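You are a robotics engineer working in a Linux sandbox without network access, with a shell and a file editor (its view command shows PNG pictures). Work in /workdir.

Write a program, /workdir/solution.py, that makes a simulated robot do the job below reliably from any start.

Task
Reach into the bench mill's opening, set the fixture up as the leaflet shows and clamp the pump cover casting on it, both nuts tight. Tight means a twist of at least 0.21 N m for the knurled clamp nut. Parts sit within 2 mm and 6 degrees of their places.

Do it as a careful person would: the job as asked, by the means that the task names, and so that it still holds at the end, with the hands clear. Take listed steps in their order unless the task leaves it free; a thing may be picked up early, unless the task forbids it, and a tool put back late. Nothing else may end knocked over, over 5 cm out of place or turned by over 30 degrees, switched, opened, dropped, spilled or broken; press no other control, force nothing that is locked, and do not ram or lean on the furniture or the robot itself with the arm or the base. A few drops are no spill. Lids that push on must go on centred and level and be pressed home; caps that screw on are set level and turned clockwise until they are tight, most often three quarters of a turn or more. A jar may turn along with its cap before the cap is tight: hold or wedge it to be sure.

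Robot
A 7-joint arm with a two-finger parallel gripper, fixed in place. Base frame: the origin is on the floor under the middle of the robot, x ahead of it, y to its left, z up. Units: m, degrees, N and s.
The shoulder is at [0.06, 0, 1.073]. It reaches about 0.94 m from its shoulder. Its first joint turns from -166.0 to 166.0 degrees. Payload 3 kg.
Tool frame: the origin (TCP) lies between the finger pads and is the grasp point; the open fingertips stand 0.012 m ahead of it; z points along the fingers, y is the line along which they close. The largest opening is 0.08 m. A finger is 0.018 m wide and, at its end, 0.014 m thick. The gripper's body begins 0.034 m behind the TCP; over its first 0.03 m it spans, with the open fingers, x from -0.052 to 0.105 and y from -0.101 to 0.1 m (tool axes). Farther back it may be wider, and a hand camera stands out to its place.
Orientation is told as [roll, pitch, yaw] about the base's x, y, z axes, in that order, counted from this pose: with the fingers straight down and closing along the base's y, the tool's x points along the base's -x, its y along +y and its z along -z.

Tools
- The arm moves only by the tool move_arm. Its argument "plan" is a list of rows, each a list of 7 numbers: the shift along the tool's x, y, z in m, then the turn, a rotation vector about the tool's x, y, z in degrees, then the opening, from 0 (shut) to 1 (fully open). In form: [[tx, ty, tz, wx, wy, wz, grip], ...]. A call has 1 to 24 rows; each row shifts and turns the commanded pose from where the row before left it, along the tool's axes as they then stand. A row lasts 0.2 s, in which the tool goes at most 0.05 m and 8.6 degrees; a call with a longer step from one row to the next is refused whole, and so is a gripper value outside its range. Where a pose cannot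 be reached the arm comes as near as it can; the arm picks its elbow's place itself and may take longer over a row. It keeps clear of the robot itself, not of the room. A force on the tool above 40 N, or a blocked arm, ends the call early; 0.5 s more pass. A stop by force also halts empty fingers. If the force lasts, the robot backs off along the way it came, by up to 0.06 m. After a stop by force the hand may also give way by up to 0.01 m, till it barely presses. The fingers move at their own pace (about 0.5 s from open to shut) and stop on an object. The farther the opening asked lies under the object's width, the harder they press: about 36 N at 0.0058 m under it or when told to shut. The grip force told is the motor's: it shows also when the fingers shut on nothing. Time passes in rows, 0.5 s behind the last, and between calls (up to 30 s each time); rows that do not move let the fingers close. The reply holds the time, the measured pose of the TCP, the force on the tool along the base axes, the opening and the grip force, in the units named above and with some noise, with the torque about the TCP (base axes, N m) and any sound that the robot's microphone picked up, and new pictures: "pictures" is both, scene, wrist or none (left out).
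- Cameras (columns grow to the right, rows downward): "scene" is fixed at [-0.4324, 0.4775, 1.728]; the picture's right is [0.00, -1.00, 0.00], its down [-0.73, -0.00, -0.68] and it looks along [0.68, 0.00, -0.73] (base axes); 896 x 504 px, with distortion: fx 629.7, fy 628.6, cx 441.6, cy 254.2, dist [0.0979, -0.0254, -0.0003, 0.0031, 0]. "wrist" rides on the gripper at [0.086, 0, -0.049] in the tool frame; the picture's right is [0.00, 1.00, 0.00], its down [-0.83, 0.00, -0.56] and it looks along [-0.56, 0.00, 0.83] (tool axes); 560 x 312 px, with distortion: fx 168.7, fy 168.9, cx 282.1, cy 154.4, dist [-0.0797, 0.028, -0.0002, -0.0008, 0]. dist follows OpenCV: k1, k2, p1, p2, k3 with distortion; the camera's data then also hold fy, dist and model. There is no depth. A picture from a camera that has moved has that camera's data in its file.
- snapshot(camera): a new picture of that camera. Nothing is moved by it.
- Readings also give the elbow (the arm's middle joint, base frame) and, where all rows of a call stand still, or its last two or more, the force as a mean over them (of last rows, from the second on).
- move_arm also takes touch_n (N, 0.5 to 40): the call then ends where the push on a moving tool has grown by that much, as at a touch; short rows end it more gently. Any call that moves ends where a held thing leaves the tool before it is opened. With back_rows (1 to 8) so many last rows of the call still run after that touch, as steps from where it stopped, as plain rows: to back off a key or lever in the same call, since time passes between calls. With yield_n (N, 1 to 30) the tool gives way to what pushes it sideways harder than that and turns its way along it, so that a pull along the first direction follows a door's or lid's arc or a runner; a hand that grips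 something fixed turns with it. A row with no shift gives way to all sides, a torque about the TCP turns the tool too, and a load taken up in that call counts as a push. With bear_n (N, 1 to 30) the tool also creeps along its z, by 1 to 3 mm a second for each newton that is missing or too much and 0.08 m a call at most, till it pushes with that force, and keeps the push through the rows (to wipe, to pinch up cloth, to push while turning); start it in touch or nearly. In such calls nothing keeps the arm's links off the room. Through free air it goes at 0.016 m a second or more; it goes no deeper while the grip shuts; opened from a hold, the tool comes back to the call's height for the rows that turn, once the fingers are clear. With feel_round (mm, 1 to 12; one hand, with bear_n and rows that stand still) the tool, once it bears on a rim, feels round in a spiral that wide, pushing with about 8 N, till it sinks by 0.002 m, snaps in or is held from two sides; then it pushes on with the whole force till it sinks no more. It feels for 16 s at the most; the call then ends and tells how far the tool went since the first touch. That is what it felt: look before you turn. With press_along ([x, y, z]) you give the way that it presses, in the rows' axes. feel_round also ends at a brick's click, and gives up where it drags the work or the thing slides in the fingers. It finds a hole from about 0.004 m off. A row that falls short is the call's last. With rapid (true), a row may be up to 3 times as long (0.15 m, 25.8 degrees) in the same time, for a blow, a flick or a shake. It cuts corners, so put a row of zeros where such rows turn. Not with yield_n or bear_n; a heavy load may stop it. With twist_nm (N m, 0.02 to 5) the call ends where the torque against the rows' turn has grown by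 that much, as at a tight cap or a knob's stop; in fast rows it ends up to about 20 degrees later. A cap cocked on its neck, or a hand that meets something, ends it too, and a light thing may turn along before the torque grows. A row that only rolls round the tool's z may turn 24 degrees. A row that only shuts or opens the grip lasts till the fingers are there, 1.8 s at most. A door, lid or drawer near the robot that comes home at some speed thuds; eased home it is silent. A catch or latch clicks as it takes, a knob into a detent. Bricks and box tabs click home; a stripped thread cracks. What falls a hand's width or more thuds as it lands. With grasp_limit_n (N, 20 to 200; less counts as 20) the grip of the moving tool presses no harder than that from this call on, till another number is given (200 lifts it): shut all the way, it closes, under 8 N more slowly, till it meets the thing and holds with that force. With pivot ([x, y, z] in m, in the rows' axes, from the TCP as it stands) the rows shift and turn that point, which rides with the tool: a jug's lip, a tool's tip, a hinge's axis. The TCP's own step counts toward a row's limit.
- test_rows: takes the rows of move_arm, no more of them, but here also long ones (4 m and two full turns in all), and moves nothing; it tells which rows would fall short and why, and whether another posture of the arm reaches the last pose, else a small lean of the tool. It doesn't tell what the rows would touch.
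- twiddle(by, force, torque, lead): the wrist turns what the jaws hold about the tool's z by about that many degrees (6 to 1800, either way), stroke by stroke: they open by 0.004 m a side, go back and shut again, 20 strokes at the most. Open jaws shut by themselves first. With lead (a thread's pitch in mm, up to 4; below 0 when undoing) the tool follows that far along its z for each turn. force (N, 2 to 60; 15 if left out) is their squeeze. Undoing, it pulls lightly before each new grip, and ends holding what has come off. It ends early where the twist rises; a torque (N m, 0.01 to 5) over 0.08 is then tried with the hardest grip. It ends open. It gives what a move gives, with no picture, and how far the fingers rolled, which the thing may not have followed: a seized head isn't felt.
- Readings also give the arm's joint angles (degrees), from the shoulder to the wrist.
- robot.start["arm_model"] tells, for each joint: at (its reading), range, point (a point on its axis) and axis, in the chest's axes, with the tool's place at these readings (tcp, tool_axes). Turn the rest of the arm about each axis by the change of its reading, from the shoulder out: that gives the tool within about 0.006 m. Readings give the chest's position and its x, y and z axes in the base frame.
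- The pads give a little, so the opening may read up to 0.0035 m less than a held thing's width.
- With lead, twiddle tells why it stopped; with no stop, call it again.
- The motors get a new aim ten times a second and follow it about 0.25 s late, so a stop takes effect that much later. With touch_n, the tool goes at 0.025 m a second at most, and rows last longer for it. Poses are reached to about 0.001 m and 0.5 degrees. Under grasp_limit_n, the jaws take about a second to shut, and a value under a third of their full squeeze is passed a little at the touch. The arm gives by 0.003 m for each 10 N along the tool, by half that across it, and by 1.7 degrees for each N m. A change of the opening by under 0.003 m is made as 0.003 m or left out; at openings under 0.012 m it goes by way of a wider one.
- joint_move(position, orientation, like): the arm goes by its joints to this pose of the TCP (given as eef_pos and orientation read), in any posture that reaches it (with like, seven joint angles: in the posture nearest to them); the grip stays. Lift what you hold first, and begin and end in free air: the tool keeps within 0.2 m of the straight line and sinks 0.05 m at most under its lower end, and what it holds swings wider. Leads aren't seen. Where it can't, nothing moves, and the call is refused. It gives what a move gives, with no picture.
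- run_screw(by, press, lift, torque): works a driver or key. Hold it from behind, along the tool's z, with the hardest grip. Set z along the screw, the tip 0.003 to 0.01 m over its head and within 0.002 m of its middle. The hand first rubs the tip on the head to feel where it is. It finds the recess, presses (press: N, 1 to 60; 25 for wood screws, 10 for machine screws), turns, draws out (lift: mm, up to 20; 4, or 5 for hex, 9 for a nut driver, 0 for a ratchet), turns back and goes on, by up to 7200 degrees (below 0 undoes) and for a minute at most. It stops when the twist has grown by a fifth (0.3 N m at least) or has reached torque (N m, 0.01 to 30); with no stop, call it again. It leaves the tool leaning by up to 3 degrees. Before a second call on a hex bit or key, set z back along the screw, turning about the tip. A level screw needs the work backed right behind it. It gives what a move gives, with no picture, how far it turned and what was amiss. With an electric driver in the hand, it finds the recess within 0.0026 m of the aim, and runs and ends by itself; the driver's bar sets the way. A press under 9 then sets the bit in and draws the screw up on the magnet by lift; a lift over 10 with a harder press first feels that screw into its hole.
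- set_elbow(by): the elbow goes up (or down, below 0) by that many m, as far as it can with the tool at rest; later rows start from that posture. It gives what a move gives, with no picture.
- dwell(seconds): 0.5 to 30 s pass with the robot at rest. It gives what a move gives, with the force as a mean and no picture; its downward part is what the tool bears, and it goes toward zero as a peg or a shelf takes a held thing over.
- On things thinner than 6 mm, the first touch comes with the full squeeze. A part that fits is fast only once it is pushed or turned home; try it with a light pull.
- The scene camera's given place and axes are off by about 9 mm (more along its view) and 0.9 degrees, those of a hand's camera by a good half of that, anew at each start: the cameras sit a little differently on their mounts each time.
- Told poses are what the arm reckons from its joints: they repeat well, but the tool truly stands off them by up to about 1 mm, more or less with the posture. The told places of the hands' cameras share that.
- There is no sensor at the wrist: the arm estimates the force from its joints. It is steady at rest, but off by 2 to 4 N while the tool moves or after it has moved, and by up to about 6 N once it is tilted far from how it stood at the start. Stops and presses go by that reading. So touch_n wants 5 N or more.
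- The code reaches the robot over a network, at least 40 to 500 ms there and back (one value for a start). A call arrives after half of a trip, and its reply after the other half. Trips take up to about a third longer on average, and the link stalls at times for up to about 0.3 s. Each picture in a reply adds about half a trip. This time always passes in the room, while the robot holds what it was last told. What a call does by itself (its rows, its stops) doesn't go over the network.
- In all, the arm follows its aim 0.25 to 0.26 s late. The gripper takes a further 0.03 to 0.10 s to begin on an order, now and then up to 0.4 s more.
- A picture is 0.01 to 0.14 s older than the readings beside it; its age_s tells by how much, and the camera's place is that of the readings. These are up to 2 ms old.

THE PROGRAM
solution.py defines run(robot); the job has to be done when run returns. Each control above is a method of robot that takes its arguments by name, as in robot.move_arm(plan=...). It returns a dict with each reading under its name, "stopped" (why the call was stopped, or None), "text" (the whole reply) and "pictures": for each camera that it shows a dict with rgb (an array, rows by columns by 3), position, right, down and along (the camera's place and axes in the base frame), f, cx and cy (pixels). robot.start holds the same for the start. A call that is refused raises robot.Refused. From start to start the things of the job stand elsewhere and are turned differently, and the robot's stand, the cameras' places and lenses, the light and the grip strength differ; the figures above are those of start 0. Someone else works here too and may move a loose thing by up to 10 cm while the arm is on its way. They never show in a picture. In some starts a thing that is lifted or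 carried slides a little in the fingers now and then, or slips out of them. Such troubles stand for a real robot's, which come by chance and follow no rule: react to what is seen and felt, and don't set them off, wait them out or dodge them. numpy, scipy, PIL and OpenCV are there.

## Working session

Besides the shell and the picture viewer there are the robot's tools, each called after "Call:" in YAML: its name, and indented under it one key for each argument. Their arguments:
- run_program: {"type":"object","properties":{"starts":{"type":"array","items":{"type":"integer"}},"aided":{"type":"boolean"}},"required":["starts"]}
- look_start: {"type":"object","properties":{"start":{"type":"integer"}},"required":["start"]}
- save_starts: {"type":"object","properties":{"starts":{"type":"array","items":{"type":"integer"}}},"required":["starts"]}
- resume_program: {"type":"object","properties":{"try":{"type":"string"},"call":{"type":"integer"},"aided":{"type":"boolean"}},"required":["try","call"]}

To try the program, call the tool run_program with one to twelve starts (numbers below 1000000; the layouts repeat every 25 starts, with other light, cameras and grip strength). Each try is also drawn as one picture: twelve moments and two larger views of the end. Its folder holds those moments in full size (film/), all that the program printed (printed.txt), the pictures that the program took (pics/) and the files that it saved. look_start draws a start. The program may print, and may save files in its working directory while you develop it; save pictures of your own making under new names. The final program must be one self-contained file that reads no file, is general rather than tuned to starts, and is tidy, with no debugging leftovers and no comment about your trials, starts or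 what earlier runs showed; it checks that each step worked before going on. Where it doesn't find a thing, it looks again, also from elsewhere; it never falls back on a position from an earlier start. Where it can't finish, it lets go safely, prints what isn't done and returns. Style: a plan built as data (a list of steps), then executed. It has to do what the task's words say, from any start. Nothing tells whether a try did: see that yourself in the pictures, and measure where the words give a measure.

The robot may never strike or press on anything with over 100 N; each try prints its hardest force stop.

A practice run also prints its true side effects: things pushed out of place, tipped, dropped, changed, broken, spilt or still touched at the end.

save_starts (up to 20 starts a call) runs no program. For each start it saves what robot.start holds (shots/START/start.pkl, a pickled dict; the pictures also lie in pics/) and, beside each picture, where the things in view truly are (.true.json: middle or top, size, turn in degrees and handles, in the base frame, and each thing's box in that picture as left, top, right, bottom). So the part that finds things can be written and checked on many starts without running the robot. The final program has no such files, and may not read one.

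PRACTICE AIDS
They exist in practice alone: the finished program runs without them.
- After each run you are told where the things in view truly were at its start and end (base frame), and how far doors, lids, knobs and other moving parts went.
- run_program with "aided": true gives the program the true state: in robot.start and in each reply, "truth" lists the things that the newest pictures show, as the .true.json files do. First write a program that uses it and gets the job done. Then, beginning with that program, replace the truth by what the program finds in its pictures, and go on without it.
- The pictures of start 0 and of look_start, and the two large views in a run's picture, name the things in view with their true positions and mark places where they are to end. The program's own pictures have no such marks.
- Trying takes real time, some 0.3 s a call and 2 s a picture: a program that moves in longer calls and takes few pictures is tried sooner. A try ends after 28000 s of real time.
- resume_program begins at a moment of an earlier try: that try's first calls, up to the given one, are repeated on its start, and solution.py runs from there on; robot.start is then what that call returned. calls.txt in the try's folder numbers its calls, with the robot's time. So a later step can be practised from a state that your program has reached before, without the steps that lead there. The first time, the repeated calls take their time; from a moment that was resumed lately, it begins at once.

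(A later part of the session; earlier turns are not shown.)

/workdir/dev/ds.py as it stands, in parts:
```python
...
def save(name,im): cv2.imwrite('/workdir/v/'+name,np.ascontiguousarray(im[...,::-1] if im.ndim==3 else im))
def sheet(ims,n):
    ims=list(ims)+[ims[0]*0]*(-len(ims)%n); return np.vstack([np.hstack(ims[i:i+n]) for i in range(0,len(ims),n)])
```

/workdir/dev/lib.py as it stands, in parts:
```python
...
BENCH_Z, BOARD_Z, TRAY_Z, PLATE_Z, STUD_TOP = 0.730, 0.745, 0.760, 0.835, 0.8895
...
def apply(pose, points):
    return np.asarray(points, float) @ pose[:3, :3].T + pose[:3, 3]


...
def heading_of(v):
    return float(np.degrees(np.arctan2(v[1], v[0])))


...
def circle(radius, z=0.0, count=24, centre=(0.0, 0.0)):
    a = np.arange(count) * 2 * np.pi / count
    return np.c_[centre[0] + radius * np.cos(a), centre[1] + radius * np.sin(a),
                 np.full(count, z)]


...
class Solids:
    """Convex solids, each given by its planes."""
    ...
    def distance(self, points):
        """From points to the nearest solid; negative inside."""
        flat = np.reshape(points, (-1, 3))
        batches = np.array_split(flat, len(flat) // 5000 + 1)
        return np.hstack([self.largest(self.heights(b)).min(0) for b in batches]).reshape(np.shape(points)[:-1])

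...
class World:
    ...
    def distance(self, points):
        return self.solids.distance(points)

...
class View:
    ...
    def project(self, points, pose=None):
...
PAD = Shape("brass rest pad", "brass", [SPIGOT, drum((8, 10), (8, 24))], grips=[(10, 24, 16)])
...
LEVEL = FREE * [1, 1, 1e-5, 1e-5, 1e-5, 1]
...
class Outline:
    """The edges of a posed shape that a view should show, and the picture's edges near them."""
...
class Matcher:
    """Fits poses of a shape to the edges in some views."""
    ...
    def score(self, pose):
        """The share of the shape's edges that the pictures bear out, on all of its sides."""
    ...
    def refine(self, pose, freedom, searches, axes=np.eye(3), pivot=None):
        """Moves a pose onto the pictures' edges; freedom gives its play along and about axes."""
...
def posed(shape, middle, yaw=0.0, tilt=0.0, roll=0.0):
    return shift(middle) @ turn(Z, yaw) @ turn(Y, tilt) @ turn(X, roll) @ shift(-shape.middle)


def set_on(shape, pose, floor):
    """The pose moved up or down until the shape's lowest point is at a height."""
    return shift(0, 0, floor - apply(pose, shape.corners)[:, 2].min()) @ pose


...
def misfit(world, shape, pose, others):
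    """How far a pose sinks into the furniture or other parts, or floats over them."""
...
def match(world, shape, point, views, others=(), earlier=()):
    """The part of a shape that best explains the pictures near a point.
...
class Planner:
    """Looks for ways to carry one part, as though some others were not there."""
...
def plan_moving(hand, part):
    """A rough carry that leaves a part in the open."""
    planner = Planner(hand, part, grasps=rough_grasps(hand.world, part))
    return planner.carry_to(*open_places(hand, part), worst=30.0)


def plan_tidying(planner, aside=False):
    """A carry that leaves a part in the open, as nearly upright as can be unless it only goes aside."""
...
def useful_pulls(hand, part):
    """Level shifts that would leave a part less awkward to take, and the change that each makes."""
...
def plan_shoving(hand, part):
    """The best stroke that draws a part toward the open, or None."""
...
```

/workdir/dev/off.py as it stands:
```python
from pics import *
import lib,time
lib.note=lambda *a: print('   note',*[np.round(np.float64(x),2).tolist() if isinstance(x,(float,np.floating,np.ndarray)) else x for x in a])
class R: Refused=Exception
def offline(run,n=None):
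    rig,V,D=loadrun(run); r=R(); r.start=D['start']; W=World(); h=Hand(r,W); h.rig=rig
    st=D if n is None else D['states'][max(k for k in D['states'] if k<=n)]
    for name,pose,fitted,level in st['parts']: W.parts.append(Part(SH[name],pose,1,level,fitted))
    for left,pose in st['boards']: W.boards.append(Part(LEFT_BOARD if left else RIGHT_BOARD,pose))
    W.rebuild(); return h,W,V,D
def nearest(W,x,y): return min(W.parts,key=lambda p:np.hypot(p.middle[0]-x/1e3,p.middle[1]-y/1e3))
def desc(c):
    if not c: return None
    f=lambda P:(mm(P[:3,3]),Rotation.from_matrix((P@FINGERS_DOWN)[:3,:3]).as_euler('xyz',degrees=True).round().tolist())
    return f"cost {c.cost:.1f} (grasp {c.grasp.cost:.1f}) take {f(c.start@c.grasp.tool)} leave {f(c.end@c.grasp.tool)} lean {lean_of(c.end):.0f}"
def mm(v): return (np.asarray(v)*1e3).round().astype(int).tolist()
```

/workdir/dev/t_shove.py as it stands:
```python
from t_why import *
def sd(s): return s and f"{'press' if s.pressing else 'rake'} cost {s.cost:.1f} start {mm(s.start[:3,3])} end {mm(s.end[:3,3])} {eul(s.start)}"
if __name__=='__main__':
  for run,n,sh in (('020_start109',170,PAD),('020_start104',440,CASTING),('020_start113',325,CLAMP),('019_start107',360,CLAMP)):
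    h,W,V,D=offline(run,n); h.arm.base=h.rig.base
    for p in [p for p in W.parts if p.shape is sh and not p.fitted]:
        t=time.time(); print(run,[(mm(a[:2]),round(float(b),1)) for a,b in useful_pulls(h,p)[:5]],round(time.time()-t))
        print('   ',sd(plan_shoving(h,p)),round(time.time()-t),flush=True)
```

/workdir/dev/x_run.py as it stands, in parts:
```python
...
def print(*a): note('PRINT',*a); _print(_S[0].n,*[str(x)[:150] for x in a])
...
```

View /workdir/runs/021_start109/film.png

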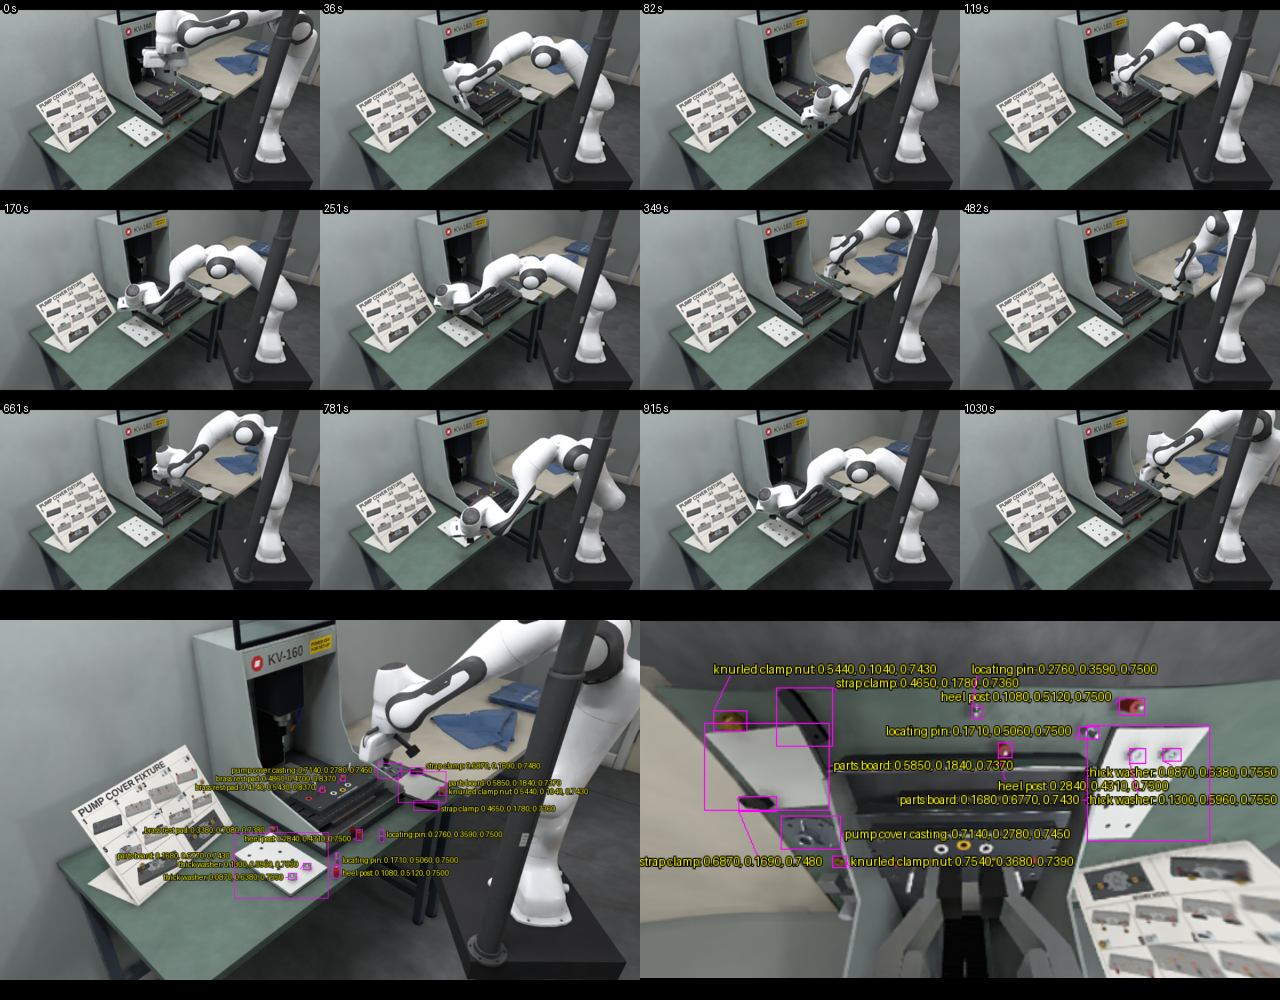

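```bash
cd /workdir/dev; cat t_lost.py; cat src/g_vision.py | sed -n 1,288p
```

```text
"""t_lost.py RUN n name x y(base m): views of a true part after call n"""
from off import *
run,n,name=sys.argv[1],int(sys.argv[2]),sys.argv[3]; xy=np.array([float(a) for a in sys.argv[4:6]])
h,W,V,D=offline(run,n)
ts=[(k,t) for k,v in V.items() for t in v.truth or [] if name in t['name'] and np.linalg.norm(np.array(t['centre'][:2])-xy)<0.04]
seen=None
for k,t in ts:
    if t!=seen and (seen is None or t['centre']!=seen['centre']): print(k,mm(apply(h.rig.base,t['centre'])),t['yaw'],t['tilt'])
    seen=t
t=[t for k,t in ts if k<=n][-1]; p=apply(h.rig.base,t['centre']); shape=SH[t['name']]
vs=best_views(W,[v for k,v in V.items() if n-int(sys.argv[6])<k<=n],p,4); ims=[]
for v in vs:
    u=np.ravel(v.project(p)).astype(int); im=cv2.copyMakeBorder(u8(v.rgb),60,60,60,60,0)[u[1]:u[1]+120,u[0]:u[0]+120]; ims.append(cv2.resize(im,None,fx=3,fy=3,interpolation=cv2.INTER_CUBIC))
save('a.png',sheet(ims,4))
m=match(W,shape,p,vs[:3],[q for q in W.parts if q.distance(p)>0]); print('match',mm(m.middle),lean_of(m.pose),m.score,'misfit',misfit(W,shape,m.pose,[]),Matcher(W,shape,vs[:3]).score(m.pose))
print([(mm(b.pose[:2,3]),round(heading_of(b.pose[:,0]))) for b in W.boards])
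# ---------------------------------------------------------------- matching shapes to pictures

FREE = np.array([0.01, 0.01, 0.01, 0.3, 0.3, 0.3])
LEVEL = FREE * [1, 1, 1e-5, 1e-5, 1e-5, 1]
STEPS = np.arange(-12, 13) / 12
COMPASS = circle(1.0, 0.0, 16)[:8]


class Outline:
    """The edges of a posed shape that a view should show, and the picture's edges near them."""

    def __init__(self, shape, pose, view, blockers, search):
        eye = apply(inverse(pose), view.eye)
        middle, span, one, other = shape.edges.swapaxes(0, 1)
        facing = [((eye - middle) * normal).sum(1) > 0 for normal in (one, other)]
        rim = facing[0] != facing[1]
        keep = np.flatnonzero(rim | (facing[0] & facing[1] & shape.edge_sharp))
        keep = keep[~shape.solids.hide(eye, middle[keep])]
        points = apply(pose, middle[keep])
        shown = view.frames(points) & ~blockers.hide(view.eye, points)
        self.share = shown.mean() if len(shown) else 0.0
        keep, self.points = keep[shown], points[shown]
        if len(keep) < 8:
            self.share = 0.0
            return
        pixels = view.project(self.points)
        self.lens = np.stack([view.project(self.points + 1e-4 * axis) - pixels
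                              for axis in np.eye(3)], 2) / 1e-4
        along = np.einsum("nij,nj->ni", self.lens, span[keep] @ pose[:3, :3].T)
        outward = unit(one[keep] + other[keep])
        across = unit(along) @ [[0, 1], [-1, 0]]
        side = np.einsum("ni,nij,nj->n", across, self.lens, outward @ pose[:3, :3].T)
        across *= np.where(side < 0, -1, 1)[:, None]
        self.pull = np.einsum("ni,nij->nj", across, self.lens)
        self.weight = np.linalg.norm(along, axis=1) * np.where(rim[keep], 1.0, 0.6)
        self.offsets = STEPS * max(3.0, search * np.median(np.linalg.norm(self.pull, axis=1)))
        lines = pixels[:, None] + self.offsets[:, None] * across[:, None]
        self.likely = self.edge_profile(view, lines, across)
        if shape.painted:
            beyond = middle[keep] + 0.0008 * outward
            outer = rim[keep] & shape.edge_painted[keep] & ~shape.painted.hide(eye, 2 * beyond - eye)
            inner_ink, outer_ink = (read(view.inks[shape.colour], lines + way * across[:, None])
                                    for way in (-2, 2))
            fits = inner_ink * (1 - 0.6 * outer_ink)
            self.likely *= np.where(outer[:, None], 0.15 + 0.85 * fits, 1)
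        else:
            inside, outside = (read(view.pallor, lines + way * across[:, None]) for way in (-3, 2))
            self.likely += 0.7 * (1 - self.likely) * ramp(inside - outside, 0.02, 0.08) * rim[keep, None]

    def edge_profile(self, view, lines, across):
        """Along each line, how surely an edge of the right direction crosses there."""
        x, y = (read(slope, lines) for slope in view.slopes)
        c, s = across.T[:, :, None, None]
        power = np.maximum(((x * c + y * s) ** 2 - (y * c - x * s) ** 2).sum(2), 1e-6)
        width = 2 * int(np.ceil(1.0 / (self.offsets[1] - self.offsets[0]))) + 1
        return power / (power + 1) * (power / ndimage.maximum_filter1d(power, width, 1)) ** 4

    def agreement(self):
        near = np.exp(-0.5 * (self.offsets / 0.8) ** 2)
        return (self.likely * near).max(1)


class Matcher:
    """Fits poses of a shape to the edges in some views."""

    def __init__(self, world, shape, views, hiding=()):
        self.shape, self.views = shape, views
        fixed = world.solids.each + [planes for part in hiding for planes in part.planes()]
        self.blockers = [Solids(view.hand + fixed) for view in views]

    def outlines(self, pose, search):
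        outlines = [Outline(self.shape, pose, view, blockers, search)
                    for view, blockers in zip(self.views, self.blockers)]
        return [outline for outline in outlines if outline.share > 0.15]

    def share(self, pose):
        """How much of the shape is in plain view, summed over the views."""
        return sum(outline.share for outline in self.outlines(pose, 0.0))

    def score(self, pose):
        """The share of the shape's edges that the pictures bear out, on all of its sides."""
        outlines = self.outlines(pose, 0.0)
        if not outlines:
            return 0.0
        shares = np.array([o.share for o in outlines])
        pulls = [(unit(o.pull) @ COMPASS.T) ** 2 * o.weight[:, None] / o.weight.sum() for o in outlines]
        borne = np.array([o.agreement() @ p for o, p in zip(outlines, pulls)])
        shown = np.array([p.sum(0) for p in pulls])
        weakest_side = np.min(shares @ borne / (shares @ shown))
        each_view = np.exp(np.average(np.log(borne.sum(1) / shown.sum(1) + 0.01), weights=shares))
        return float((weakest_side + each_view) / 2 * min(1.0, shares.sum() / 0.6))

    def refine(self, pose, freedom, searches, axes=np.eye(3), pivot=None):
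        """Moves a pose onto the pictures' edges; freedom gives its play along and about axes."""
        for search in searches:
            outlines = self.outlines(pose, search)
            if not outlines:
                break
            middle = apply(pose, self.shape.middle if pivot is None else pivot)
            lever = np.vstack([np.c_[o.pull @ axes, np.cross(o.points - middle, o.pull) @ axes]
                               for o in outlines]) * freedom
            likely = np.vstack([o.likely for o in outlines])
            offsets = np.vstack([np.tile(o.offsets, (len(o.likely), 1)) for o in outlines])
            weight = np.concatenate([o.weight for o in outlines])
            step = np.zeros(6)
            for spread in (0.6, 0.45, 0.35, 0.28, 0.22, 0.22):
                sigma = spread * offsets[:, -1:]
                belief = likely * np.exp(-0.5 * ((offsets - (lever @ step)[:, None]) / sigma) ** 2)
                total = belief.sum(1) + 1e-9
                trust = weight * total / (total + 0.5) / sigma[:, 0] ** 2
                aim = (belief * offsets).sum(1) / total
                step = np.linalg.solve((lever.T * trust) @ lever + 4 * np.eye(6), lever.T @ (trust * aim))
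            move = (step * freedom).reshape(2, 3) @ axes.T
            pose = shift(middle + move[0]) @ twist(move[1]) @ shift(-middle) @ pose
        return pose


def posed(shape, middle, yaw=0.0, tilt=0.0, roll=0.0):
    return shift(middle) @ turn(Z, yaw) @ turn(Y, tilt) @ turn(X, roll) @ shift(-shape.middle)


def set_on(shape, pose, floor):
    """The pose moved up or down until the shape's lowest point is at a height."""
    return shift(0, 0, floor - apply(pose, shape.corners)[:, 2].min()) @ pose


def uneven(world, point, radius, others=()):
    """Whether anything near a point could keep a part from resting level."""
    around = np.vstack([point + circle(radius * k, 0, 16) for k in (0.5, 1.0)])
    return bool(np.ptp(world.floor_under(around)) > 0 or abs(point[1] - BENCH_RIGHT) < radius
                or any(part.distance(around).min() < 0.002 for part in others))


def misfit(world, shape, pose, others):
    """How far a pose sinks into the furniture or other parts, or floats over them."""
    points = apply(pose, shape.points)
    if shape in SPIGOTED and lean_of(pose) < 45 and world.sockets_near(apply(pose, SPIGOT_LENGTH * Z), 0.006):
        points = points[shape.points[:, 2] > SPIGOT_LENGTH - 0.0001]
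    lowest = min(thing.distance(points).min() for thing in (world, *others))
    on_peg = shape is WASHER and any(np.linalg.norm(peg - pose[:3, 3]) < 0.004 for peg in world.pegs)
    return 0.0 if on_peg else abs(float(lowest))


def resting_poses(world, shape, point, others):
    """How a shape might rest at a point: pairs of a pose and the play that it has."""
    floors = set(world.floor_under(point + circle(0.007, 0, 8)).tolist())
    tops = [apply(part.pose, lump) for part in others if part.fitted for lump in part.shape.lumps]
    floors |= {round(top[:, 2].max(), 4) for top in tops
               if np.linalg.norm((top - point)[:, :2], axis=1).min() < max(shape.reach, np.ptp(top[:, 0]) / 2)}
    if shape is WASHER:
        floors = {peg[2] for peg in world.pegs if np.linalg.norm((peg - point)[:2]) < 0.01} or floors
    yaws = range(0, 360, 30 if shape.spins else 20)
    level, leaning = [(0, 0, 0)] if shape.spins else [(yaw, 0, 0) for yaw in yaws], []
    if shape in (*SPIGOTED, NUT):
        level += [(yaw, 90, 0) for yaw in yaws] + [(0, 180, 0)] * (shape in (PAD, NUT))
    if shape is NUT:
        level += [(yaw, 46, 0) for yaw in yaws]
    if shape is CLAMP:
        level += [(yaw, 0, 90) for yaw in yaws]
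    if shape is NUT and uneven(world, point, shape.reach, others):
        leaning = [(yaw, tilt, 0) for yaw in range(0, 360, 45) for tilt in (45, 135)]
    if shape is CLAMP and uneven(world, point, shape.reach, others):
        leaning = [(yaw, 0, roll) for yaw in yaws for roll in (-42, 42)]
    poses = [(set_on(shape, posed(shape, point, *angles), floor), freedom) for floor in floors
             for group, freedom in ((level, LEVEL), (leaning, FREE)) for angles in group]
    for mouth in world.sockets_near(point, 0.016) if shape in SPIGOTED else ():
        poses.append((shift(mouth - SPIGOT_LENGTH * Z), LEVEL))
        poses += [(shift(mouth) @ turn(Z, yaw) @ turn(Y, 20) @ shift(0, 0, -0.007), FREE) for yaw in yaws[::2]]
    if shape is PIN:
        poses += [(pose @ shift(0, 0, along), freedom) for pose, freedom in poses
                  for along in (-0.013, 0.013) if lean_of(pose) > 45]
    return poses


def match(world, shape, point, views, others=(), earlier=()):
    """The part of a shape that best explains the pictures near a point.

    Earlier poses are tried too, and are trusted to have something to rest on.
    """
    others = [part for part in others if part.distance(point) < 0.08]
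    matcher = Matcher(world, shape, views, others)

    def rated(pose, level, leeway=0.0025):
        excess = max(0, misfit(world, shape, pose, others) - leeway)
        return Part(shape, pose, matcher.score(pose) - 40 * excess - (300 * excess) ** 2, level)

    wide = max(0.007, shape.reach / 2.5)
    trials = [rated(matcher.refine(pose, freedom, [wide, wide / 2]), freedom is LEVEL, 0.006)
              for pose, freedom in resting_poses(world, shape, point, others)]
    trials.sort(key=lambda part: -part.score)
    found = []
    for trial in [t for t in trials if t.level][:4] + [t for t in trials if not t.level][:3]:
        pose = matcher.refine(trial.pose, LEVEL if trial.level else FREE, [wide / 2, 0.003, 0.0])
        if trial.level:
            found.append(rated(pose, True))
        if shape is not WASHER and uneven(world, apply(pose, shape.middle), shape.reach, others):
            found.append(rated(matcher.refine(pose, FREE, [0.006, 0.003, 0.0, 0.0]), False))
    for part in earlier:
        pose = matcher.refine(part.pose, LEVEL if part.level else FREE, [0.004, 0.002, 0.0])
        found.append(rated(pose, part.level, 1.0 if gap_between(pose, part.pose)[0] < 0.004 else 0.0025))
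    best = max(found, key=lambda part: part.score)
    plain = [part for part in found if part.level and (part.score > best.score - 0.03 or (
        np.linalg.norm(part.middle - best.middle) < 0.003
        and angle_between(part.pose[:, 2], best.pose[:, 2]) < (10 if shape.spins else 3.5)))]
    return max(plain, key=lambda part: part.score, default=best)


def ink_maps(world, views, grid):
    """For each colour, how well the views agree that it is at each point of a grid."""
    sums, weights = {}, np.full(grid.shape[:2], 10.0)
    for view in views:
        distance = np.linalg.norm(grid - view.eye, axis=-1)
        shown = view.frames(grid) & (distance < 0.4)
        if shown.any():
            shown[shown] = ~Solids(view.hand + world.solids.each).hide(view.eye, grid[shown])
        weight = shown / np.maximum(distance, 0.2) ** 4
        weights += weight
        for colour, ink in view.inks.items():
            sums[colour] = sums.get(colour, 0) + weight * view.sample(ink, grid)
    return {colour: np.float32(total / weights) for colour, total in sums.items()}


def blobs(ink, grid, size):
    """Points of a grid where an ink gathers in spots of about a size, the clearest first."""
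    cells = size / (grid[1, 0, 0] - grid[0, 0, 0])
    near, around = (cv2.GaussianBlur(ink, (0, 0), cells * k) for k in (0.6, 1.8))
    spots = near - 0.7 * around
    peaks = (spots == ndimage.maximum_filter(spots, int(cells) * 2 + 3)) & (spots > 0.04)
    return grid[peaks][np.argsort(-spots[peaks])]


def best_views(world, views, point, count=3):
    """The nearest views that show a point."""
    shown = [view for view in views if view.frames(point)
             and not Solids(view.hand + world.solids.each).hide(view.eye, point)[0]]
    return sorted(shown, key=lambda view: np.linalg.norm(view.eye - point))[:count]


def find_boards(world, views):
    """Fits the two loose parts boards, which lie left and right of the mill."""
    world.boards = []
    world.rebuild()
    grid = level_grid(np.arange(-0.33, 0.14, 0.005), np.arange(-0.56, 0.56, 0.005), BOARD_Z)
    white = cv2.GaussianBlur(ink_maps(world, views, grid)["white"], (0, 0), 10)
    for shape, side in ((LEFT_BOARD, 1), (RIGHT_BOARD, -1)):
        point = grid.reshape(-1, 3)[np.argmax(white * (side * grid[..., 1] > MILL_SIDE))]
        matcher = Matcher(world, shape, best_views(world, views, point, 4))
        poses = [matcher.refine(shift(point[0], point[1], BENCH_Z) @ turn(Z, yaw), LEVEL,
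                                [0.03, 0.02, 0.008, 0.003, 0.0]) for yaw in range(-45, 46, 15)]
        pose = max(poses, key=matcher.score)
        if matcher.score(pose) > 0.2:
            world.boards.append(Part(shape, pose, matcher.score(pose)))
    world.rebuild()


def bench_colour(views):
    """The logarithm of the bench's colour, from a strip of it that is mostly bare."""
    strip = level_grid(np.arange(-0.24, 0.1, 0.01), np.arange(0.42, 0.55, 0.01), BENCH_Z)
    return np.log(np.median(np.vstack([view.sample(view.rgb, strip)[view.frames(strip)]
                                       for view in views]), 0) + 12)


class Chart:
    """Where some views show each colour of part, on the bench and perhaps in the mill."""

    def __init__(self, world, views, inside_mill):
        self.world, self.inside_mill = world, inside_mill
        self.grid = level_grid(np.arange(-0.29, 0.2, 0.003), np.arange(-0.58, 0.62, 0.003), 0.0)
        floor = world.floor_under(self.grid)
        self.grid[..., 2] = floor + 0.012
        self.searched = (((floor <= BOARD_Z) | inside_mill) & (self.grid[..., 0] > BENCH_FRONT - 0.003)
                         & (world.distance(self.grid + 0.006 * Z) > 0.002))
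        self.inks = ink_maps(world, views, self.grid)

    def spots(self, shape):
        """Points where a part of a shape may be, the likeliest first."""
        size = shape.reach / 2.5 if shape.painted else 0.009
        points = [point for point in blobs(self.inks[shape.colour] * self.searched, self.grid, size)
                  if all(part.distance(point) > 0.005 for part in self.world.parts)]
        marks = self.world.pegs + self.world.sockets + [np.r_[xy, PLATE_Z] for xy in STUDS]
        marks += [corner for board in self.world.boards for corner in apply(board.pose, board.shape.corners)]
        if not shape.painted:
            points.sort(key=lambda p: any(np.linalg.norm((mark - p)[:2]) < 0.011 for mark in marks))
        if shape is WASHER:
            points = [peg + 0.003 * Z for peg in self.world.pegs] + points
        return points
```

```bash
cd /workdir/dev; python pics.py 021_start109 113 124 126 164 166 198; cat pics.py | head -30
```

```text
"""pics.py RUN n n n ... : sheet of the snapshots with those call numbers"""
import sys,glob; from ds import *
def loadrun(r):
    r=glob.glob(f'/workdir/runs/{r}*')[0]; D=pickle.load(open(r+'/log.pkl','rb')); rig=Rig(*D['rig']); V={}
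    for n,p,t,o in D['pics']:
        v=View(p,rig,p['rgb'].shape[1]<800); v.opening=o; v.truth=t; V[n]=v
    return rig,V,D
if __name__=='__main__':
    rig,V,D=loadrun(sys.argv[1]); ims=[]
    for a in sys.argv[2:]:
        n=min(V,key=lambda k:abs(k-int(a))); im=u8(V[n].rgb).copy(); cv2.putText(im,str(n),(4,16),0,0.6,(255,255,0),1); ims.append(im)
    save('a.png',sheet(ims,2 if len(ims)<5 else 3))
```

View /workdir/v/a.png

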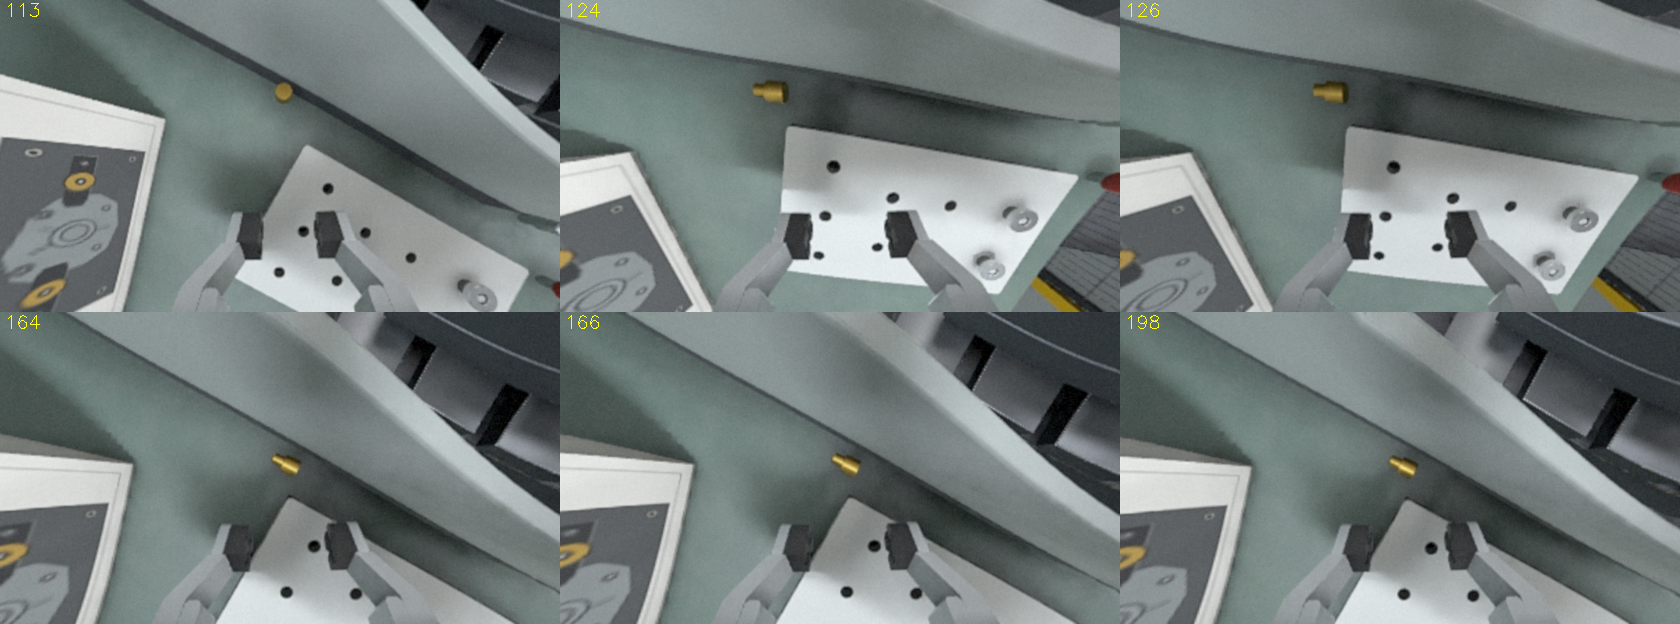

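```bash
cd /workdir/dev; python t_lost.py 021_start109 166 pad 0.338 0.708 4; cat > t_m.py <<'E'
from off import *
h,W,V,D=offline('021_start109',166)
p=apply(h.rig.base,[0.338,0.708,0.738]); print(mm(p))
vs=[V[164],V[166]]
M=Matcher(W,PAD,vs)
for yaw in range(150,211,15):
    pose=M.refine(set_on(PAD,posed(PAD,p,yaw,90),BENCH_Z),LEVEL,[0.007,0.0035,0.003,0])
    print(yaw,mm(apply(pose,PAD.middle)),round(heading_of(pose[:,2])),round(M.score(pose),2),misfit(W,PAD,pose,[]))
ims=[]
for v in (V[164],V[124],V[113]):
    u=np.ravel(v.project(p)).astype(int); k=12
    im=cv2.resize(u8(v.rgb)[u[1]-22:u[1]+22,u[0]-22:u[0]+22],None,fx=k,fy=k,interpolation=cv2.INTER_CUBIC)
    o=Outline(PAD,pose,v,Solids(W.solids.each),0)
    for q in v.project(o.points): cv2.circle(im,tuple(((q-u+22+0.5)*k).astype(int)),2,(255,0,0),-1)
    ims.append(im)
save('a.png',sheet(ims,3))
print([(mm(b.pose[:2,3]),round(heading_of(b.pose[:,0]))) for b in W.boards])
E
python t_m.py
```

```text
2 [89, 213, 742] -26.0 0
124 [64, 221, 738] -42.0 90
match [64, 221, 738] 90.00000002016687 0.41537970935205965 misfit 7.683038711547852e-05 0.41537970935205965
[([-76, 320], 0), ([-135, -322], 4)]
[64, 221, 738]
150 [64, 221, 738] -177 0.41 7.683038711547852e-05
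165 [64, 221, 738] -177 0.41 7.683038711547852e-05
180 [64, 221, 738] -177 0.41 7.683038711547852e-05
195 [64, 221, 738] -177 0.41 7.683038711547852e-05
210 [64, 221, 738] -177 0.41 7.683038711547852e-05
[([-76, 320], 0), ([-135, -322], 4)]
```

View /workdir/v/a.png

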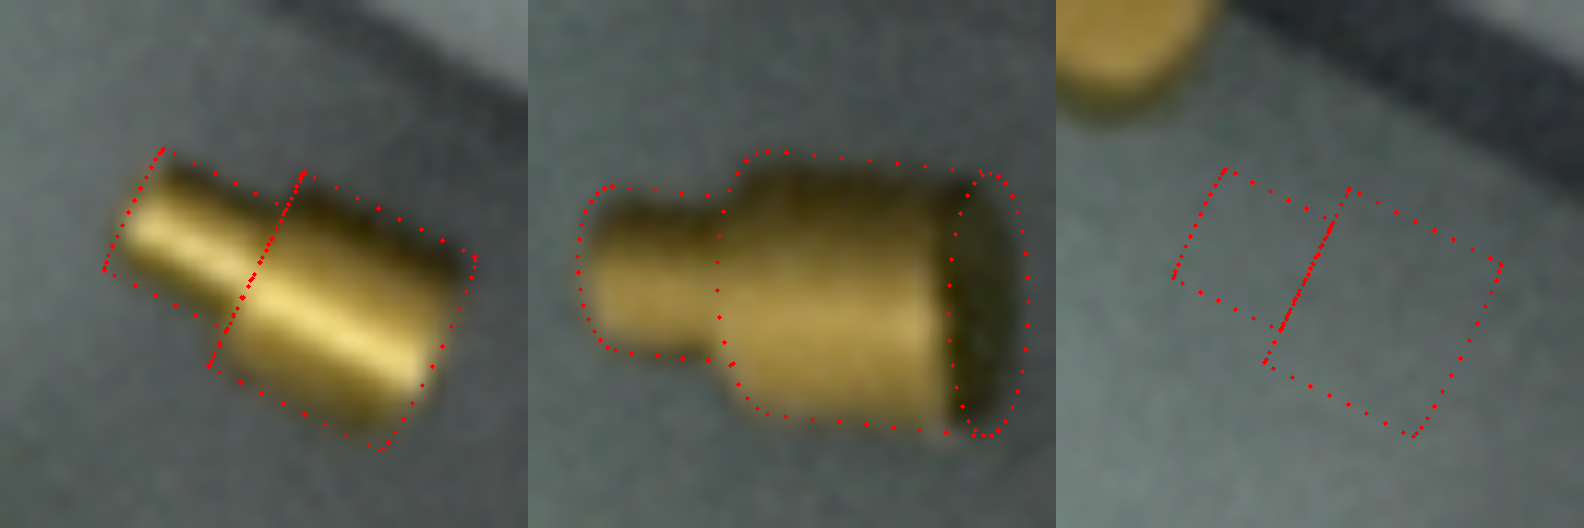

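```bash
cd /workdir/dev; cat > t_m2.py <<'E'
from t_shove import *
h,W,V,D=offline('021_start109',166); h.arm.base=h.rig.base
p=apply(h.rig.base,[0.338,0.708,0.738])
W.parts=[q for q in W.parts if q.distance(p)>0.01]
m=match(W,PAD,p,[V[164],V[124]],W.parts); W.parts.append(m); print(mm(m.middle),m.score)
t=time.time()
print(desc(plan_tidying(Planner(h,m)))); print(desc(plan_moving(h,m))); print(time.time()-t)
print([(mm(a[:2]),round(float(b),1)) for a,b in useful_pulls(h,m)[:5]])
print(sd(plan_shoving(h,m)),time.time()-t)
E
python t_m2.py
```

```text
[64, 221, 738] 0.48692662508402024
None
None
3.5869903564453125
[([-80, 0], -1.4), ([-50, 0], -0.7), ([-25, 0], -0.3)]
rake cost 9.8 start [38, 232, 752] end [-42, 232, 752] [3, 26, 95] 8.671370267868042
```

```bash
cd /workdir/dev; cat src/g_shapes.py; sed -n 1,110p src/f_camera.py; ls
```

```text
# ---------------------------------------------------------------- the parts' shapes

def drum(*profile):
    """A convex solid of revolution through rings given as (radius, height) in mm."""
    return np.vstack([circle(radius / 1000, z / 1000, 32) for radius, z in profile])


def slab(outline, thickness):
    """A convex prism on an outline given in mm."""
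    return np.array([(x, y, z) for x, y in outline for z in (0, thickness)]) / 1000


def rib(heading):
    """One of the casting's ribs, which run down from its boss to its flange."""
    corners = [(r, y, z) for r, z in ((20, 8), (20, 23), (43, 9), (43, 8)) for y in (-1.5, 1.5)]
    return apply(turn(Z, heading), np.array(corners) / 1000)


def lump_edges(corners, step):
    """Rows (middle, span, one face's normal, the other's) for short pieces of a solid's edges."""
    hull, rows = ConvexHull(corners), []
    for face, others in enumerate(hull.neighbors):
        for k, other in enumerate(others):
            normals = hull.equations[[face, other], :3]
            if other > face and normals[0] @ normals[1] < 0.9999:
                a, b = corners[np.delete(hull.simplices[face], k)]
                count = int(np.linalg.norm(b - a) / step) + 1
                rows += [(a + (b - a) * (n + 0.5) / count, (b - a) / count, *normals)
                         for n in range(count)]
    return np.array(rows)


def hole_edges(x, y, z, radius):
    """Rows like those of lump_edges for the mouth of a hole in a level face."""
    rim = circle(radius, z, 20, (x, y))
    normal = np.tile(Z if z else -Z, (20, 1))
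    return np.stack([rim, (np.roll(rim, 1, 0) - np.roll(rim, -1, 0)) / 2, normal, normal], 1)


class Shape:
    """A part as convex lumps, of which the first `painted` ones show its colour.

    Grips are the stretches (bottom, top, width) that the fingers may take; holes are
    (x, y, z, radius); both are given in mm.
    """

    def __init__(self, name, colour, lumps, grips=(), holes=(), painted=2, spins=True):
        self.name, self.colour, self.lumps, self.spins = name, colour, lumps, spins
        self.grips = np.array(grips) / 1000
        self.holes = np.reshape(holes, (-1, 4)) / 1000
        self.corners = np.vstack(lumps)
        self.height = self.corners[:, 2].max()
        self.middle = np.array([0, 0, self.height / 2])
        self.reach = np.linalg.norm(self.corners - self.middle, axis=1).max()
        self.solids = Solids(hull_planes(lump) for lump in lumps)
        self.painted = Solids(self.solids.each[:painted]) if painted else None
        pieces = [lump_edges(lump, max(0.002, self.reach / 20)) for lump in lumps]
        self.edges = np.vstack(pieces + [hole_edges(*hole) for hole in self.holes])
        order = np.arange(len(self.edges))
        self.edge_painted = order < sum(map(len, pieces[:painted]))
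        self.edge_sharp = ((self.edges[:, 2] * self.edges[:, 3]).sum(1) < 0.7) | (
            order >= sum(map(len, pieces)))
        cells = np.round(self.edges[:, 0] / 0.004)
        self.points = self.edges[np.unique(cells, axis=0, return_index=True)[1], 0]

    @cached_property
    def skin(self):
        """Points all over the surface: those of a fine grid that lie near it, moved onto it."""
        axes = [np.arange(low, high + 0.001, 0.001) for low, high in zip(self.corners.min(0), self.corners.max(0))]
        grid, points = np.stack(np.meshgrid(*axes), -1).reshape(-1, 3), [self.edges[:, 0]]
        for planes in self.solids.each:
            near = grid[np.abs(Solids([planes]).distance(grid)) < 0.0005]
            heights = near @ planes[:, :3].T + planes[:, 3]
            points.append(near - heights.max(1)[:, None] * planes[heights.argmax(1), :3])
        return np.vstack(points)


SPIGOT = drum((5, 0), (5, 10))
PAD = Shape("brass rest pad", "brass", [SPIGOT, drum((8, 10), (8, 24))], grips=[(10, 24, 16)])
PIN = Shape("locating pin", "steel",
            [SPIGOT, drum((7, 10), (7, 22)), drum((4.6, 22), (4.6, 37), (3, 41))],
            grips=[(10, 22, 14), (22, 37, 9.3)], painted=0)
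POST = Shape("heel post", "red",
             [drum((9, 10), (9, 32)), SPIGOT, drum((3.5, 32), (3.5, 39), (2.5, 41))],
             grips=[(10, 32, 18)], painted=1)
NUT = Shape("knurled clamp nut", "brass", [drum((8.2, 0), (8.2, 7)), drum((15, 7), (15, 19))],
            grips=[(7, 19, 30)], holes=[(0, 0, 0, 4.2), (0, 0, 19, 4.2)])
WASHER = Shape("thick washer", "steel", [drum((11.5, 0), (11.5, 5))],
               grips=[(0, 5, 23)], holes=[(0, 0, 5, 4.5)], painted=0)
CLAMP = Shape("strap clamp", "black",
              [slab([(-41, -12), (30.4, -12), (41, -8.2), (41, 8.2), (30.4, 12), (-41, 12)], 12)],
              grips=[(0, 12, 24)], holes=[(-29, 0, 0, 4), (-29, 0, 12, 4)], spins=False)
CASTING = Shape("pump cover casting", "grey",
                [slab([(-16.3, -64), (-42.5, -44.2), (-50.6, 0), (-42.7, 44), (-20.8, 62.1),
                       (19.4, 64), (35.1, 50.4), (46.2, 12.7), (39.5, -39.1), (20.8, -64.2)], 8),
                 drum((21, 8), (21, 30)), rib(30), rib(-30), rib(180)],
                grips=[(15, 30, 42)], spins=False,
                holes=[(-28.5, 36, 8, 5.1), (-28.5, -36, 8, 5.1), (0, 0, 30, 12.8)])
LEFT_BOARD = Shape("parts board", "white", [slab(SQUARE * (125, 75), 15)], spins=False,
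                   holes=[(x, y, 15, 5.3) for x, y in [(-25, 28), (-25, -28), (30, 28), (30, -28),
                                                       (85, 0), (85, 48), (85, -48)]])
RIGHT_BOARD = Shape("parts board", "white", [slab(SQUARE * (75, 75), 15)], spins=False)
SPIGOTED = (PAD, PIN, POST)
KIT = {CASTING: 1, CLAMP: 2, NUT: 2, POST: 2, PAD: 3, WASHER: 2, PIN: 2}


@dataclass(eq=False)
class Part:
    shape: Shape
    pose: np.ndarray
    score: float = 0.0
    level: bool = False
    fitted: bool = False

    @property
    def middle(self):
        return apply(self.pose, self.shape.middle)

    def points(self):
        return apply(self.pose, self.shape.points)

    def distance(self, points):
        return self.shape.solids.distance(apply(inverse(self.pose), points))

    def planes(self):
        return [moved_planes(planes, self.pose) for planes in self.shape.solids.each]


# ---------------------------------------------------------------- pictures and the fixture plate

def read(image, pixels, quality=cv2.INTER_LINEAR):
    pixels = np.float32(pixels)
    return cv2.remap(image, pixels[..., 0], pixels[..., 1], quality)


def ramp(values, zero, one):
    return np.float32(np.clip((values - zero) / (one - zero), 0, 1))


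class View:
    """A picture and its camera, whose pose follows the rig's calibration."""

    def __init__(self, picture, rig, on_hand=True):
        self.rgb = np.asarray(picture["rgb"], np.float32)
        self.size = np.array(self.rgb.shape[1::-1])
        self.focal = np.array([picture["f"], picture.get("fy", picture["f"])])
        self.centre = np.array([picture["cx"], picture["cy"]])
        self.dist = np.array(picture.get("dist", np.zeros(5)), float)
        axes = np.array([picture["right"], picture["down"], picture["along"]]).T
        self.told = shift(picture["position"])
        self.told[:3, :3] = Rotation.from_matrix(axes).as_matrix()
        self.rig, self.on_hand = rig, on_hand
        self.opening = FULL_OPENING

    @property
    def pose(self):
        return self.rig.base @ self.told @ (self.rig.camera_error if self.on_hand else np.eye(4))

    @property
    def eye(self):
        return self.pose[:3, 3]

    @property
    def tool(self):
        return self.rig.base @ self.told @ inverse(self.rig.told_mount)

    def project(self, points, pose=None):
        pose = self.pose if pose is None else pose
        local = (np.asarray(points, float) - pose[:3, 3]) @ pose[:3, :3]
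        flat = local[..., :2] / np.maximum(local[..., 2:], 1e-4)
        x, y = flat[..., 0], flat[..., 1]
        k1, k2, p1, p2 = self.dist[:4]
        r2 = np.minimum(x * x + y * y, 6.0 if self.on_hand else 1.5)
        radial = 1 + k1 * r2 + k2 * r2 * r2
        bent = np.stack([x * radial + 2 * p1 * x * y + p2 * (r2 + 2 * x * x),
                         y * radial + 2 * p2 * x * y + p1 * (r2 + 2 * y * y)], -1)
        return bent * self.focal + self.centre

    def rays(self, pixels):
        matrix = np.diag([*self.focal, 1.0])
        matrix[:2, 2] = self.centre
        flat = cv2.undistortPointsIter(np.asarray(pixels, float).reshape(-1, 1, 2), matrix,
                                       self.dist, None, None, (3, 40, 1e-8))[:, 0]
        return unit(np.c_[flat, np.ones(len(flat))] @ self.pose[:3, :3].T)

    def on_level(self, pixels, z):
        rays = self.rays(pixels)
        return self.eye + rays * ((z - self.eye[2]) / np.minimum(rays[:, 2:], -1e-6))

    def sample(self, image, points, quality=cv2.INTER_LINEAR):
        return read(image, self.project(points), quality)

    def frames(self, points, border=4):
        """Whether points fall within the picture."""
        pixels = self.project(points)
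        ahead = unit(points - self.eye) @ self.pose[:3, 2] > 0.4
        return ahead & ((pixels > border) & (pixels < self.size - border)).all(-1)

    @cached_property
    def hand(self):
        """The planes of the gripper's boxes, grown a little, as they stood for this picture."""
        return [moved_planes(np.c_[np.vstack([np.eye(3), -np.eye(3)]), -np.tile(half + grown, 2)],
                             self.tool @ pose)
                for (pose, half), grown in zip(hand_boxes(self.opening), [0.001] * 2 + [0.003] * 6)]

    @cached_property
    def slopes(self):
        """Colour gradients along columns and rows, in units of what stands out of the grain."""
        smooth = cv2.GaussianBlur(np.sqrt(self.rgb + 10), (0, 0), 0.6)
        slopes = np.array([cv2.Scharr(smooth, -1, *order) for order in ((1, 0), (0, 1))])
        return slopes / (3 * np.median(np.sqrt((slopes ** 2).sum((0, 3)))))

    @cached_property
    def pallor(self):
        """How much less green than red and blue each pixel is; steel is paler than the bench."""
        return np.log(cv2.GaussianBlur(self.rgb, (0, 0), 1.2) + 12) @ np.float32([1, -2, 1])

    @cached_property
    def inks(self):
        """For each colour of part, how well every pixel fits it, from 0 to 1."""
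        colour = np.log(cv2.GaussianBlur(self.rgb, (0, 0), 0.8) + 12) - self.rig.bench_colour
        red, blue = colour[..., 0] - colour[..., 1], colour[..., 2] - colour[..., 1]
        light = colour.mean(2)
        neutral = ramp(blue, 0.03, 0.08) * ramp(red, 0.35, 0.2)
        brass, paint = ramp(blue, -0.15, -0.4), ramp(red, 0.4, 0.7)
        return {"brass": brass, "red": paint,
                "black": np.maximum(neutral * ramp(light, 0.2, -0.3), ramp(light, -1.0, -1.4)),
                "grey": neutral * ramp(light, -1.2, -0.7),
                "white": ramp(red, 0.03, 0.06) * ramp(blue, -0.02, 0.01) * ramp(light, -0.3, 0.1),
                "steel": self.glints() * (1 - cv2.dilate(np.maximum(brass, paint), np.ones((9, 9))))}

    def glints(self):
        """Bare steel has no colour: it shows as small things with corners and highlights."""
        x, y = self.slopes
        xx, xy, yy = (cv2.GaussianBlur(p.sum(2), (0, 0), 2.5) for p in (x * x, x * y, y * y))
        corners = ramp(np.sqrt(np.maximum((xx + yy) / 2 - 1.1 * np.hypot((xx - yy) / 2, xy), 0)), 0.25, 1)
        ground = np.float32(cv2.medianBlur(np.uint8(self.rgb), 25))
        odd = cv2.GaussianBlur(np.sqrt(self.rgb + 10), (0, 0), 0.8) - np.sqrt(ground + 10)
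__pycache__
ba0.py
base.py
build.py
cal.py
coarse.py
ds.py
ed.py
geo0.py
geo1.py
he4.pkl
he7.pkl
lay.py
lg
lib.py
off.py
pics.py
pindata.pkl
res
sheet.py
src
stations.pkl
t_cal.py
t_det.py
t_end.py
t_fit.py
t_geo.py
t_hold.py
t_ik.py
t_lost.py
t_m.py
t_m2.py
t_near.py
t_pin.py
t_pin2.py
t_pin3.py
t_pindata.py
t_prof.py
t_rake.py
t_rake2.py
t_rect.py
t_rough.py
t_rough2.py
t_shape.py
t_shove.py
t_tray.py
t_why.py
x_collect.py
x_e1.py
x_e2.py
x_e3.py
x_log.py
x_res.py
x_run.py
x_shape.py
```

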